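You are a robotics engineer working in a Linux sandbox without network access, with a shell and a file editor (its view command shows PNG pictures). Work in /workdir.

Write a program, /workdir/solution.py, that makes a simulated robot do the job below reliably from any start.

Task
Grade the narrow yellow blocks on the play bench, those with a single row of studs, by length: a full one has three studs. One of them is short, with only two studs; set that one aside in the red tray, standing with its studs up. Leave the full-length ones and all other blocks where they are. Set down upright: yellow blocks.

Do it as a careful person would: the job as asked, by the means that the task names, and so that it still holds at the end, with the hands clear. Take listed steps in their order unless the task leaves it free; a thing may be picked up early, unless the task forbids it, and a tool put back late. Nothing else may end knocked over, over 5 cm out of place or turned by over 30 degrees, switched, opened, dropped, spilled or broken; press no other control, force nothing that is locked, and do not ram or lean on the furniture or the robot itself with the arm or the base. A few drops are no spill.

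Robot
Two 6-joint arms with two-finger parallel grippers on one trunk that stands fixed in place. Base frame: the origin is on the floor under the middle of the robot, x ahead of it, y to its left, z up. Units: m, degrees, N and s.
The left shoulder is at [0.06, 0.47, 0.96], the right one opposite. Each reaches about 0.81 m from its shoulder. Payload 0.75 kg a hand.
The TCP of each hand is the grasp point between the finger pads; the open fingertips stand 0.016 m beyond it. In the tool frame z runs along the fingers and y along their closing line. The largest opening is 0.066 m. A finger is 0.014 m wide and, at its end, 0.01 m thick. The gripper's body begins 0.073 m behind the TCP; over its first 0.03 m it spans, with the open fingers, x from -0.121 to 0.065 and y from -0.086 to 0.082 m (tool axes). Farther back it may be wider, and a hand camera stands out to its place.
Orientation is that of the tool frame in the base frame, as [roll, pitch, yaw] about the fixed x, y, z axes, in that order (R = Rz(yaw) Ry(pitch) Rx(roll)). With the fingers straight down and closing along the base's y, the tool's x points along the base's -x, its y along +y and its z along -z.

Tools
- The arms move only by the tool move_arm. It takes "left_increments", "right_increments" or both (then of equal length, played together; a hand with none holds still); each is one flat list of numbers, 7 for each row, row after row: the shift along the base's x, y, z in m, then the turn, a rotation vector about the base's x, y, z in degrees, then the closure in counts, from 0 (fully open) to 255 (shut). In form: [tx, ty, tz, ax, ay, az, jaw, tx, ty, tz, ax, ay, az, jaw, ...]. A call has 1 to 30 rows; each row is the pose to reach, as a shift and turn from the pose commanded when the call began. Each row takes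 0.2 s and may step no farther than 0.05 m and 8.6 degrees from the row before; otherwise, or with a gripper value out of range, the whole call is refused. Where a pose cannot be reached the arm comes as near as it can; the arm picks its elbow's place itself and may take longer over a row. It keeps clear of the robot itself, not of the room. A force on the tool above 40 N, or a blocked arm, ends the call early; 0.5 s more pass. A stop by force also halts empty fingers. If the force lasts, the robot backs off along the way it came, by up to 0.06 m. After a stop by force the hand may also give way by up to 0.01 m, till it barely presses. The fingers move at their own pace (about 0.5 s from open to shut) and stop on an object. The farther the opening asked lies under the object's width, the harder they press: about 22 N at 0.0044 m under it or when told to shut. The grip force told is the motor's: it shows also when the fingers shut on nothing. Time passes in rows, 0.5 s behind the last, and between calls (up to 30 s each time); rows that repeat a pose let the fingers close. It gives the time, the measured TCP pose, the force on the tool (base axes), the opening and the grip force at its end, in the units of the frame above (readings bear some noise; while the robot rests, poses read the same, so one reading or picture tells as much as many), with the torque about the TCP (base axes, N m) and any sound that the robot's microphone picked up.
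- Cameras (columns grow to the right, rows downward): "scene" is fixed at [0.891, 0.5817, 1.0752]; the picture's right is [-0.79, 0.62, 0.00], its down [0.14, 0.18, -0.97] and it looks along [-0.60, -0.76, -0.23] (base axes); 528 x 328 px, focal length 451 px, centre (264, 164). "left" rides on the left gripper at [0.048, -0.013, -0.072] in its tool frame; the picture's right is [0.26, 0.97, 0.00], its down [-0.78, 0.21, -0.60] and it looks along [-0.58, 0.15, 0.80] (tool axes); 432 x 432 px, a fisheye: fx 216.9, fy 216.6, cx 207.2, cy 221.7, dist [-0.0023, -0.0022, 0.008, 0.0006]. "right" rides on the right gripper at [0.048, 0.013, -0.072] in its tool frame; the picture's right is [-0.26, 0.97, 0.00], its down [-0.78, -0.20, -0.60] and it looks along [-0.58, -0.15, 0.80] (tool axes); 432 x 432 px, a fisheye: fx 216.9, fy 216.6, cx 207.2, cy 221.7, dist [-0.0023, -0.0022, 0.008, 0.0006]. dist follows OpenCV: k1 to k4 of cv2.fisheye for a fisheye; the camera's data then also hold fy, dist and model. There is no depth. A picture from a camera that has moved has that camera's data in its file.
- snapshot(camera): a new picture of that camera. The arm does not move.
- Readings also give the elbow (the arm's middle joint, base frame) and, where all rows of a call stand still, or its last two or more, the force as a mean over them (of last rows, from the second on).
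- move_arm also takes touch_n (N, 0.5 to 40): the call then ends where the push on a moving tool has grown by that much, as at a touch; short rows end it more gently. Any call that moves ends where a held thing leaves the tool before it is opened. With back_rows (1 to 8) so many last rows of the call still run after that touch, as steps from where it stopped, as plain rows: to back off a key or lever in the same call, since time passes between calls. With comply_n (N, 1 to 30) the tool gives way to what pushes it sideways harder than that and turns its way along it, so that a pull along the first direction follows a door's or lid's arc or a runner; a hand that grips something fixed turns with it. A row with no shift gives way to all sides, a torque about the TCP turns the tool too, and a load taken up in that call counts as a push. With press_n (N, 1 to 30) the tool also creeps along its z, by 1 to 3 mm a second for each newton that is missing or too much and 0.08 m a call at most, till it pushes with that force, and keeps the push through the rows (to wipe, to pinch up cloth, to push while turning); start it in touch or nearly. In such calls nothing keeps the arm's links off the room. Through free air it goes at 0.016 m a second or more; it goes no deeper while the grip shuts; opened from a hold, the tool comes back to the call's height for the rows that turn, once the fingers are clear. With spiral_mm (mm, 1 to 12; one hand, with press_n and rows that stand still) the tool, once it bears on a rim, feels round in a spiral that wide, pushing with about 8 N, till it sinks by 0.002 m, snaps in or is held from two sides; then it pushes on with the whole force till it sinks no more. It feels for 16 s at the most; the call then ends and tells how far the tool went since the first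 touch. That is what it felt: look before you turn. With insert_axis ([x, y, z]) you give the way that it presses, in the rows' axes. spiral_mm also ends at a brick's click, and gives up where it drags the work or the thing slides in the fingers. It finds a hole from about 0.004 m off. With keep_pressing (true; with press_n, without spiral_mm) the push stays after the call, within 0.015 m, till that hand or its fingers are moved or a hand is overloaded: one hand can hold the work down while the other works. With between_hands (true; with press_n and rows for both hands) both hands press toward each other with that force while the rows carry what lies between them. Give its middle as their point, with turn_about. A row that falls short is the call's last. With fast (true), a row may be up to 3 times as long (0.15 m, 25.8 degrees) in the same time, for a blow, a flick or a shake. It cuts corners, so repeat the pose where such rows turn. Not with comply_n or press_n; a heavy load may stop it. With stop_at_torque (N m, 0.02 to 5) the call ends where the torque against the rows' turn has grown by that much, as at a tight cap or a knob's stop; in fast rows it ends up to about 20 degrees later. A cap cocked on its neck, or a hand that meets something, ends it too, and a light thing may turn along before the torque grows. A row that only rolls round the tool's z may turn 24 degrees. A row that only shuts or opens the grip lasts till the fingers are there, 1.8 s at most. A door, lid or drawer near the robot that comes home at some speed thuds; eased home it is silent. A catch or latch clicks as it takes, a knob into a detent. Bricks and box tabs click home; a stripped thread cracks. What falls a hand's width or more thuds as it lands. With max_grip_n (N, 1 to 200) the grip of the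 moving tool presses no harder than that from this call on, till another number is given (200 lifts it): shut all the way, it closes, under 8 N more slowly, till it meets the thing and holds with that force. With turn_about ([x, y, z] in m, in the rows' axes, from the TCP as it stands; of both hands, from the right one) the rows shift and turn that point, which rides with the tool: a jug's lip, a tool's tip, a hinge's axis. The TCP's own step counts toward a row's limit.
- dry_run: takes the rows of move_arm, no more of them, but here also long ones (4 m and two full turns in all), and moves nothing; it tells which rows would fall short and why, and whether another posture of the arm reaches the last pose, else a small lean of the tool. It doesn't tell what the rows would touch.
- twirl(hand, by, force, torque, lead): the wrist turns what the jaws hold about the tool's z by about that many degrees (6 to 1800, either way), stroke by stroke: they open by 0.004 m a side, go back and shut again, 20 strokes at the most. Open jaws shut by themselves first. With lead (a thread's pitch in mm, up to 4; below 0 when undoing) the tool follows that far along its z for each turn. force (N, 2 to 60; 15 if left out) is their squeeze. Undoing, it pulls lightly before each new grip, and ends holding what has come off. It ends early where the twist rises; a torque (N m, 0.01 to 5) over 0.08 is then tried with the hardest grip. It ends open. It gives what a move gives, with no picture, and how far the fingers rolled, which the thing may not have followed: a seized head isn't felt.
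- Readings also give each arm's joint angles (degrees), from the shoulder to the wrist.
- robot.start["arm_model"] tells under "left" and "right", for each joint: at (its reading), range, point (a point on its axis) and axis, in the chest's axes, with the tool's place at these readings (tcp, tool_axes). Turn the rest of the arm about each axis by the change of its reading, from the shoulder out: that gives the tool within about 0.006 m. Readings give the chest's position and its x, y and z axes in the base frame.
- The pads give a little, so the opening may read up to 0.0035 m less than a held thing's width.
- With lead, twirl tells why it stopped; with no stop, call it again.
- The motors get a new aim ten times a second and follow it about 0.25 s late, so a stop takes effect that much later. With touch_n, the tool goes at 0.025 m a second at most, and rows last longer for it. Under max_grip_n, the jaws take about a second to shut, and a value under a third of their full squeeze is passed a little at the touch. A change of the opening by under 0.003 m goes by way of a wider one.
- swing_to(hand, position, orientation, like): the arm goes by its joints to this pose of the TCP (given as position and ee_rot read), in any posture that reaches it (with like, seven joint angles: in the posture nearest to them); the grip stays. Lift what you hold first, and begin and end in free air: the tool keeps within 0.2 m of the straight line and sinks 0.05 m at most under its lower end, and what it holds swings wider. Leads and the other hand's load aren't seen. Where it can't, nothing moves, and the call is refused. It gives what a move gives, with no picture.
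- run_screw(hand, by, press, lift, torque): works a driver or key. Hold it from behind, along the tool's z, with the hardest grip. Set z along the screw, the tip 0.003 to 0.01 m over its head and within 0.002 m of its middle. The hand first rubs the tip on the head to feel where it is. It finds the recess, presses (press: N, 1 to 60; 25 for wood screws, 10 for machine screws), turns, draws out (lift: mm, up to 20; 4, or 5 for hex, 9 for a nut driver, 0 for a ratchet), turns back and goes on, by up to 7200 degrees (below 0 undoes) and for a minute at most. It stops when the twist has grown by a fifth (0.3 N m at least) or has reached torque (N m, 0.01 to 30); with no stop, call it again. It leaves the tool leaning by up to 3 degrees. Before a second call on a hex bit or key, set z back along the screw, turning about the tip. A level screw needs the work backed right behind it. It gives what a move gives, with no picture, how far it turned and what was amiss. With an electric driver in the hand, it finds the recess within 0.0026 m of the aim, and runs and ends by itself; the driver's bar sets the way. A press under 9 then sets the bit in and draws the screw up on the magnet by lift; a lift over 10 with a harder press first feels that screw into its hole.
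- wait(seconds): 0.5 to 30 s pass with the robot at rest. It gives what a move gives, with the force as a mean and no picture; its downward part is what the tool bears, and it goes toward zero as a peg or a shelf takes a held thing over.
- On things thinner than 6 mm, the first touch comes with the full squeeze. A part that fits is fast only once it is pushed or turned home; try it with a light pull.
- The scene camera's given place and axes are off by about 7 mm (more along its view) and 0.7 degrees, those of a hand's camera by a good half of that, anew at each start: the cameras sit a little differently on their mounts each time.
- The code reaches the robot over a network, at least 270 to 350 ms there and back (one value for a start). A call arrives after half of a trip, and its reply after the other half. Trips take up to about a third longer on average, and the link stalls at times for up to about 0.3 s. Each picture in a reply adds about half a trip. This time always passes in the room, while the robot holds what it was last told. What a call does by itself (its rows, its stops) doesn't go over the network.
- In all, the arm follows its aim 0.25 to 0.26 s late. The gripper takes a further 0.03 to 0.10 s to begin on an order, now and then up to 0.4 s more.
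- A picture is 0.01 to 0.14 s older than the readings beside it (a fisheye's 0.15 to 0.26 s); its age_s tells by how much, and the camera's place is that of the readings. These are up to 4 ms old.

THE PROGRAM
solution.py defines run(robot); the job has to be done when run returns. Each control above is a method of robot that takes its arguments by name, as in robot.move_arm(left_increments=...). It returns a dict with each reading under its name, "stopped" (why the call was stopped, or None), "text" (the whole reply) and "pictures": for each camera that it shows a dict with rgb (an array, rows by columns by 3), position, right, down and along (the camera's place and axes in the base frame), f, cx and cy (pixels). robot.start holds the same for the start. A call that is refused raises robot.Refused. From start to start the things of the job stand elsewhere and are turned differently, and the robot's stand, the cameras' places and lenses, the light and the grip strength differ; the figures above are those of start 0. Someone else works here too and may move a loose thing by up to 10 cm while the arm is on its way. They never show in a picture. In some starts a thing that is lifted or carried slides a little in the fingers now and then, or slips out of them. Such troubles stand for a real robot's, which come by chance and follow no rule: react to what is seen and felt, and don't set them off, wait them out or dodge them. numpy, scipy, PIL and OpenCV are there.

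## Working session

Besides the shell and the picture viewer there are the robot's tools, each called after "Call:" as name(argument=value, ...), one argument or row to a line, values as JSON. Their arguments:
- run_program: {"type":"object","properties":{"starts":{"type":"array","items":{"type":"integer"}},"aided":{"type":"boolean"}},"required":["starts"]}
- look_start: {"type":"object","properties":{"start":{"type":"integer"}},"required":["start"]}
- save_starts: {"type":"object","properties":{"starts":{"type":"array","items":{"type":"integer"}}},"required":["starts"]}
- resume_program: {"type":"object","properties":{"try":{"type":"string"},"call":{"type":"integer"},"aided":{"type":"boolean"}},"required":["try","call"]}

Start 0 reads:
clock: 0.0
left_position: [0.3204, 0.1513, 1.0571]
left_ee_rot: [179.5, -0.5, 179.9]
left_wrist_force: [0.2, 0.6, 0.4]
left_ft_torque: [0.04, 0.03, 0.0]
left_gripper_width: 0.0659
left_finger_force: 0.0
left_joint angles: [50.7, 10.7, 0.0, 76.8, 0.1, 93.2, 50.6]
left_elbow: [0.1322, 0.3834, 1.246]
right_position: [0.3182, -0.155, 1.0679]
right_ee_rot: [-179.4, -0.4, -179.9]
right_wrist_force: [-0.3, 0.2, -0.8]
right_ft_torque: [0.03, -0.02, 0.03]
right_gripper_width: 0.0659
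right_finger_force: 0.0
right_joint angles: [50.7, 10.1, 0.0, 75.6, -0.1, 95.1, 50.5]
right_elbow: [0.1315, -0.3858, 1.2451]
chest position: [0.0, 0.0, 0.9599]
chest axes: [[1.0, -0.0002, 0.0], [0.0002, 1.0, 0.0], [0.0, 0.0, 1.0]]
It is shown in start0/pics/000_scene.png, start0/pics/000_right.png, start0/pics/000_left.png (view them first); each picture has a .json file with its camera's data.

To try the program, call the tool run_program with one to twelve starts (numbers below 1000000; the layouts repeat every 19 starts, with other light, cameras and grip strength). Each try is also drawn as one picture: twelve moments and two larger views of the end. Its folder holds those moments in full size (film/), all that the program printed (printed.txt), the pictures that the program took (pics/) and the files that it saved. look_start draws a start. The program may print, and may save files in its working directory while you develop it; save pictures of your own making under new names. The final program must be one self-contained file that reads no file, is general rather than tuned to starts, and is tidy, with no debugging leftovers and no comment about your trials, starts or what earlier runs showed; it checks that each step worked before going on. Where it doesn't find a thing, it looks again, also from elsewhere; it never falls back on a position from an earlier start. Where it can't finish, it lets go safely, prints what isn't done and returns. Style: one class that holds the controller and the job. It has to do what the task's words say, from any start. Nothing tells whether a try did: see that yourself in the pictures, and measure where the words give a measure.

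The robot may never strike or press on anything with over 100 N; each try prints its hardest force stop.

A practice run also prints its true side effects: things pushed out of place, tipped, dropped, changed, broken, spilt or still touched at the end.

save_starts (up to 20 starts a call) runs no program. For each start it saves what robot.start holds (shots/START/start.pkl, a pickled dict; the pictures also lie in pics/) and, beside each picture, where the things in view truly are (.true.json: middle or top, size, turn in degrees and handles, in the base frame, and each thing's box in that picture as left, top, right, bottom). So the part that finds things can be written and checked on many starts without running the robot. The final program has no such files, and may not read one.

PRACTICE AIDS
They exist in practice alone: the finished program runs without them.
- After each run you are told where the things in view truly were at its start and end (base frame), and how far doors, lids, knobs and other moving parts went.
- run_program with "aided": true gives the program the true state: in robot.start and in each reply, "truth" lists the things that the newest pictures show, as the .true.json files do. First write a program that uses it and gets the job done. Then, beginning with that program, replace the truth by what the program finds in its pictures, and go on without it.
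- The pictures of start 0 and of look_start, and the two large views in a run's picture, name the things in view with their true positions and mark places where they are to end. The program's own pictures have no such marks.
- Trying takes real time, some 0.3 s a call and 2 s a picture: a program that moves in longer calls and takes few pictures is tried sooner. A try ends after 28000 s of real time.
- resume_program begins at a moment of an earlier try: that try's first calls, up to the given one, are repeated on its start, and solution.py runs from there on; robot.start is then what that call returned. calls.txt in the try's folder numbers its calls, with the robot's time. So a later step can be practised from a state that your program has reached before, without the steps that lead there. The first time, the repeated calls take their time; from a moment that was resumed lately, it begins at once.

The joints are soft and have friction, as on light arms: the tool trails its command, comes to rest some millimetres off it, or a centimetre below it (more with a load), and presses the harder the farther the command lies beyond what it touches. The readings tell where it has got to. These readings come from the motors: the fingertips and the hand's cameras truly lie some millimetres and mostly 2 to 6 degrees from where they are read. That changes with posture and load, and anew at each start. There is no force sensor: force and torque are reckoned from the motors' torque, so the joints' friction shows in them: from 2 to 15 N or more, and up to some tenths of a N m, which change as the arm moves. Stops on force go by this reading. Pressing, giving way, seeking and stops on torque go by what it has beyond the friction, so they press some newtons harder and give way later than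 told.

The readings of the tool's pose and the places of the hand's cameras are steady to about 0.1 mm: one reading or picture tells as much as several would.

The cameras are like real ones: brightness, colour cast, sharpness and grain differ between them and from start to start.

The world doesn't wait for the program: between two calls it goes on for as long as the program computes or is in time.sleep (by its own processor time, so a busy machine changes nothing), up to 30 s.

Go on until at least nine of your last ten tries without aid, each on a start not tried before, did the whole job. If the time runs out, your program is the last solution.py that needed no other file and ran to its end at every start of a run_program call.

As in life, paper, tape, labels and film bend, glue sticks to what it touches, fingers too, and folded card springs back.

```bash
cd /workdir; ls -laR . | head -50; for f in start0/pics/*.json; do echo $f; cat $f; echo; done; nproc; free -g; python3 -c "import cv2, scipy, numpy; print(cv2.__version__, scipy.__version__, numpy.__version__)"; pip list 2>/dev/null
```

```text
.:
total 16
drwxr-xr-x  4 agent agent 4096 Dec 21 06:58 .
drwxr-xr-x 22 root  root  4096 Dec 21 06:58 ..
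drwxr-xr-x  2 agent agent 4096 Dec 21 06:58 pics
drwxr-xr-x  3 agent agent 4096 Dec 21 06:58 start0

./pics:
total 8
drwxr-xr-x 2 agent agent 4096 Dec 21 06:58 .
drwxr-xr-x 4 agent agent 4096 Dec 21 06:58 ..

./start0:
total 12
drwxr-xr-x 3 agent agent 4096 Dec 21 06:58 .
drwxr-xr-x 4 agent agent 4096 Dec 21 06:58 ..
drwxr-xr-x 2 agent agent 4096 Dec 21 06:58 pics

./start0/pics:
total 712
drwxr-xr-x 2 agent agent   4096 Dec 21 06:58 .
drwxr-xr-x 3 agent agent   4096 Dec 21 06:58 ..
-rw-r--r-- 1 agent agent    273 Jan  1  1970 000_left.json
-rw-r--r-- 1 agent agent 223036 Jan  1  1970 000_left.png
-rw-r--r-- 1 agent agent    276 Jan  1  1970 000_right.json
-rw-r--r-- 1 agent agent 244704 Jan  1  1970 000_right.png
-rw-r--r-- 1 agent agent    194 Jan  1  1970 000_scene.json
-rw-r--r-- 1 agent agent 234274 Jan  1  1970 000_scene.png
start0/pics/000_left.json
{"position": [0.2732, 0.1379, 1.1307], "right": [-0.2528, 0.9674, 0.0101], "down": [0.7796, 0.1974, 0.5944], "along": [0.5731, 0.1581, -0.8041], "f": 216.9, "cx": 207.2, "cy": 221.7, "fy": 216.6, "dist": [-0.0023, -0.0022, 0.008, 0.0006], "model": "fisheye", "age_s": 0.22}
start0/pics/000_right.json
{"position": [0.2706, -0.1422, 1.1402], "right": [0.2557, 0.9667, -0.0118], "down": [0.7782, -0.1985, 0.5958], "along": [0.5736, -0.1615, -0.803], "f": 216.9, "cx": 207.2, "cy": 221.7, "fy": 216.6, "dist": [-0.0023, -0.0022, 0.008, 0.0006], "model": "fisheye", "age_s": 0.185}
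start0/pics/000_scene.json
{"position": [0.891, 0.5817, 1.0752], "right": [-0.785, 0.6195, 0.0], "down": [0.1422, 0.1802, -0.9733], "along": [-0.603, -0.764, -0.2296], "f": 450.6, "cx": 264.0, "cy": 164.0, "age_s": 0.043}
2
               total        used        free      shared  buff/cache   available
Mem:               3           0           3           0           0           3
Swap:              0           0           0
4.12.0 1.16.1 2.3.5
```

View /workdir/start0/pics/000_scene.png

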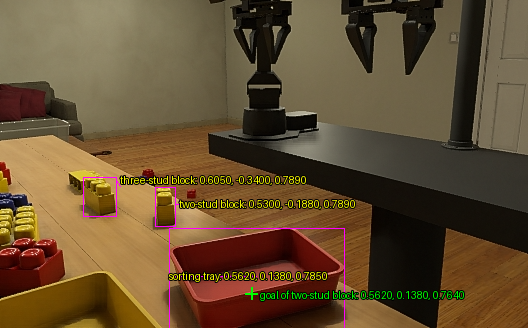

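View /workdir/start0/pics/000_right.png

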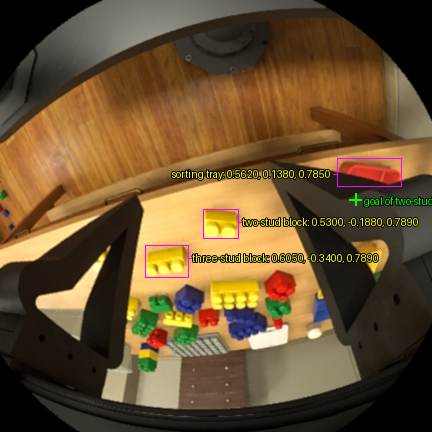

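View /workdir/start0/pics/000_left.png

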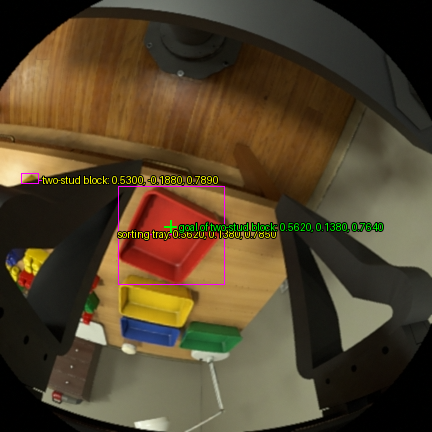

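Call:
save_starts(
  starts=[0,1,2,3,4,5,6,7,8,9,10,11,12,13,14,15,16,17,18],
)

```text
shots/0: start.pkl, pics/000_scene.true.json, pics/000_right.true.json, pics/000_left.true.json
shots/1: start.pkl, pics/000_scene.true.json, pics/000_right.true.json, pics/000_left.true.json
shots/2: start.pkl, pics/000_scene.true.json, pics/000_right.true.json, pics/000_left.true.json
shots/3: start.pkl, pics/000_scene.true.json, pics/000_right.true.json, pics/000_left.true.json
shots/4: start.pkl, pics/000_scene.true.json, pics/000_right.true.json, pics/000_left.true.json
shots/5: start.pkl, pics/000_scene.true.json, pics/000_right.true.json, pics/000_left.true.json
shots/6: start.pkl, pics/000_scene.true.json, pics/000_right.true.json, pics/000_left.true.json
shots/7: start.pkl, pics/000_scene.true.json, pics/000_right.true.json, pics/000_left.true.json
shots/8: start.pkl, pics/000_scene.true.json, pics/000_right.true.json, pics/000_left.true.json
shots/9: start.pkl, pics/000_scene.true.json, pics/000_right.true.json, pics/000_left.true.json
shots/10: start.pkl, pics/000_scene.true.json, pics/000_right.true.json, pics/000_left.true.json
shots/11: start.pkl, pics/000_scene.true.json, pics/000_right.true.json, pics/000_left.true.json
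shots/12: start.pkl, pics/000_scene.true.json, pics/000_right.true.json, pics/000_left.true.json
shots/13: start.pkl, pics/000_scene.true.json, pics/000_right.true.json, pics/000_left.true.json
shots/14: start.pkl, pics/000_scene.true.json, pics/000_right.true.json, pics/000_left.true.json
shots/15: start.pkl, pics/000_scene.true.json, pics/000_right.true.json, pics/000_left.true.json
shots/16: start.pkl, pics/000_scene.true.json, pics/000_right.true.json, pics/000_left.true.json
shots/17: start.pkl, pics/000_scene.true.json, pics/000_right.true.json, pics/000_left.true.json
shots/18: start.pkl, pics/000_scene.true.json, pics/000_right.true.json, pics/000_left.true.json
```

```bash
cd /workdir; ls -R shots/0; for f in shots/0/pics/*.true.json; do echo $f; cat $f; echo; done; python3 -c "
import pickle,pprint
d=pickle.load(open('shots/0/start.pkl','rb'))
for k,v in d.items():
    if k=='pictures':
        for c,p in v.items(): print(c,{kk:(vv if kk!='rgb' else vv.shape) for kk,vv in p.items()})
    else: print(k, v)
"
```

```text
shots/0:
pics
start.pkl

shots/0/pics:
000_left.json
000_left.png
000_left.true.json
000_right.json
000_right.png
000_right.true.json
000_scene.json
000_scene.png
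000_scene.true.json
shots/0/pics/000_left.true.json
{"time_s": 0.0, "things": [{"name": "two-stud block", "centre": [0.53, -0.188, 0.789], "size": [0.066, 0.033, 0.058], "yaw": -113.0, "tilt": 0, "foot_top_z": [0.76, 0.818], "box": [21, 173, 38, 183]}, {"name": "tray red", "top": [0.562, 0.138, 0.764], "size": [0.17, 0.135], "yaw": 165.0}, {"name": "sorting tray", "centre": [0.562, 0.138, 0.785], "size": [0.19, 0.155, 0.05], "yaw": 165.0, "tilt": 0, "foot_top_z": [0.76, 0.81], "box": [118, 186, 224, 284]}, {"name": "three-stud block", "centre": [0.605, -0.34, 0.789], "size": [0.099, 0.033, 0.058], "yaw": -90.0, "tilt": 0, "foot_top_z": [0.76, 0.818]}]}
shots/0/pics/000_right.true.json
{"time_s": 0.0, "things": [{"name": "two-stud block", "centre": [0.53, -0.188, 0.789], "size": [0.066, 0.033, 0.058], "yaw": -113.0, "tilt": 0, "foot_top_z": [0.76, 0.818], "box": [203, 209, 238, 238]}, {"name": "tray red", "top": [0.562, 0.138, 0.764], "size": [0.17, 0.135], "yaw": 165.0}, {"name": "sorting tray", "centre": [0.562, 0.138, 0.785], "size": [0.19, 0.155, 0.05], "yaw": 165.0, "tilt": 0, "foot_top_z": [0.76, 0.81], "box": [337, 158, 401, 186]}, {"name": "three-stud block", "centre": [0.605, -0.34, 0.789], "size": [0.099, 0.033, 0.058], "yaw": -90.0, "tilt": 0, "foot_top_z": [0.76, 0.818], "box": [145, 245, 188, 277]}]}
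shots/0/pics/000_scene.true.json
{"time_s": 0.0, "things": [{"name": "two-stud block", "centre": [0.53, -0.188, 0.789], "size": [0.066, 0.033, 0.058], "yaw": -113.0, "tilt": 0, "foot_top_z": [0.76, 0.818], "box": [155, 187, 175, 226]}, {"name": "tray red", "top": [0.562, 0.138, 0.764], "size": [0.17, 0.135], "yaw": 165.0}, {"name": "sorting tray", "centre": [0.562, 0.138, 0.785], "size": [0.19, 0.155, 0.05], "yaw": 165.0, "tilt": 0, "foot_top_z": [0.76, 0.81], "box": [169, 228, 344, 328]}, {"name": "three-stud block", "centre": [0.605, -0.34, 0.789], "size": [0.099, 0.033, 0.058], "yaw": -90.0, "tilt": 0, "foot_top_z": [0.76, 0.818], "box": [83, 177, 116, 216]}]}
stopped None
text clock: 0.0
left_position: [0.3204, 0.1513, 1.0571]
left_ee_rot: [179.5, -0.5, 179.9]
left_wrist_force: [0.2, 0.6, 0.4]
left_ft_torque: [0.04, 0.03, 0.0]
left_gripper_width: 0.0659
left_finger_force: 0.0
left_joint angles: [50.7, 10.7, 0.0, 76.8, 0.1, 93.2, 50.6]
left_elbow: [0.1322, 0.3834, 1.246]
right_position: [0.3182, -0.155, 1.0679]
right_ee_rot: [-179.4, -0.4, -179.9]
right_wrist_force: [-0.3, 0.2, -0.8]
right_ft_torque: [0.03, -0.02, 0.03]
right_gripper_width: 0.0659
right_finger_force: 0.0
right_joint angles: [50.7, 10.1, 0.0, 75.6, -0.1, 95.1, 50.5]
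right_elbow: [0.1315, -0.3858, 1.2451]
chest position: [0.0, 0.0, 0.9599]
chest axes: [[1.0, -0.0002, 0.0], [0.0002, 1.0, 0.0], [0.0, 0.0, 1.0]]
clock 0.0
left_position [0.3204, 0.1513, 1.0571]
left_ee_rot [179.5, -0.5, 179.9]
left_wrist_force [0.2, 0.6, 0.4]
left_ft_torque [0.04, 0.03, 0.0]
left_gripper_width 0.0659
left_finger_force 0.0
left_joint angles [50.7, 10.7, 0.0, 76.8, 0.1, 93.2, 50.6]
left_elbow [0.1322, 0.3834, 1.246]
right_position [0.3182, -0.155, 1.0679]
right_ee_rot [-179.4, -0.4, -179.9]
right_wrist_force [-0.3, 0.2, -0.8]
right_ft_torque [0.03, -0.02, 0.03]
right_gripper_width 0.0659
right_finger_force 0.0
right_joint angles [50.7, 10.1, 0.0, 75.6, -0.1, 95.1, 50.5]
right_elbow [0.1315, -0.3858, 1.2451]
chest position [0.0, 0.0, 0.9599]
chest axes [[1.0, -0.0002, 0.0], [0.0002, 1.0, 0.0], [0.0, 0.0, 1.0]]
scene {'position': array([0.891 , 0.5817, 1.0752]), 'right': array([-0.785 ,  0.6195,  0.    ]), 'down': array([ 0.1422,  0.1802, -0.9733]), 'along': array([-0.603 , -0.764 , -0.2296]), 'f': 450.6, 'cx': 264.0, 'cy': 164.0, 'age_s': 0.043, 'rgb': (328, 528, 3)}
right {'position': array([ 0.2706, -0.1422,  1.1402]), 'right': array([ 0.2557,  0.9667, -0.0118]), 'down': array([ 0.7782, -0.1985,  0.5958]), 'along': array([ 0.5736, -0.1615, -0.803 ]), 'f': 216.9, 'cx': 207.2, 'cy': 221.7, 'fy': 216.6, 'dist': array([-0.0023, -0.0022,  0.008 ,  0.0006]), 'model': 'fisheye', 'age_s': 0.185, 'rgb': (432, 432, 3)}
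left {'position': array([0.2732, 0.1379, 1.1307]), 'right': array([-0.2528,  0.9674,  0.0101]), 'down': array([0.7796, 0.1974, 0.5944]), 'along': array([ 0.5731,  0.1581, -0.8041]), 'f': 216.9, 'cx': 207.2, 'cy': 221.7, 'fy': 216.6, 'dist': array([-0.0023, -0.0022,  0.008 ,  0.0006]), 'model': 'fisheye', 'age_s': 0.22, 'rgb': (432, 432, 3)}
arm_model {'left': {'at': [50.72, 10.68, 0.0, 76.83, 0.08, 93.21, 50.6], 'range': [[-175.0, 175.0], [-104.0, 70.0], [0.0, 0.0], [2.0, 178.0], [-175.0, 175.0], [-105.0, 126.0], [-175.0, 175.0]], 'point': [[0.06, 0.47, -0.048], [0.06, 0.47, 0.0], [0.06, 0.47, 0.0], [0.1323, 0.3817, 0.2838], [0.2588, 0.227, 0.2925], [0.322, 0.1497, 0.2968], [0.3211, 0.1506, 0.1921]], 'axis': [[0.0, 0.0, -1.0], [0.7741, 0.6331, 0.0], [0.0, 0.0, 0.0], [0.7741, 0.6331, 0.0], [-0.6325, 0.7733, -0.0435], [0.7741, 0.6331, -0.0013], [0.0089, -0.0088, 0.9999]], 'slides': [False, False, False, False, False, False, False], 'tcp': [0.3203, 0.1514, 0.0971], 'tool_axes': [[-1.0, 0.0014, 0.0082], [0.0014, 1.0, 0.0088], [-0.0081, 0.0088, -0.9999]]}, 'right': {'at': [50.7, 10.07, 0.0, 75.58, -0.07, 95.12, 50.52], 'range': [[-175.0, 175.0], [-104.0, 70.0], [0.0, 0.0], [2.0, 178.0], [-175.0, 175.0], [-105.0, 126.0], [-175.0, 175.0]], 'point': [[0.06, -0.47, -0.0481], [0.06, -0.47, 0.0], [0.06, -0.47, 0.0], [0.1304, -0.384, 0.285], [0.2567, -0.2297, 0.3001], [0.3198, -0.1526, 0.3077], [0.319, -0.1537, 0.203]], 'axis': [[0.0, 0.0, 1.0], [-0.7739, 0.6334, 0.0], [0.0, 0.0, 0.0], [-0.7739, 0.6334, 0.0], [0.6315, 0.7716, 0.0759], [-0.7738, 0.6334, -0.0012], [-0.0076, -0.0111, -0.9999]], 'slides': [False, False, False, False, False, False, False], 'tcp': [0.3184, -0.1548, 0.108], 'tool_axes': [[-1.0, -0.0022, 0.0068], [-0.0023, 0.9999, -0.0111], [-0.0068, -0.0111, -0.9999]]}}
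```

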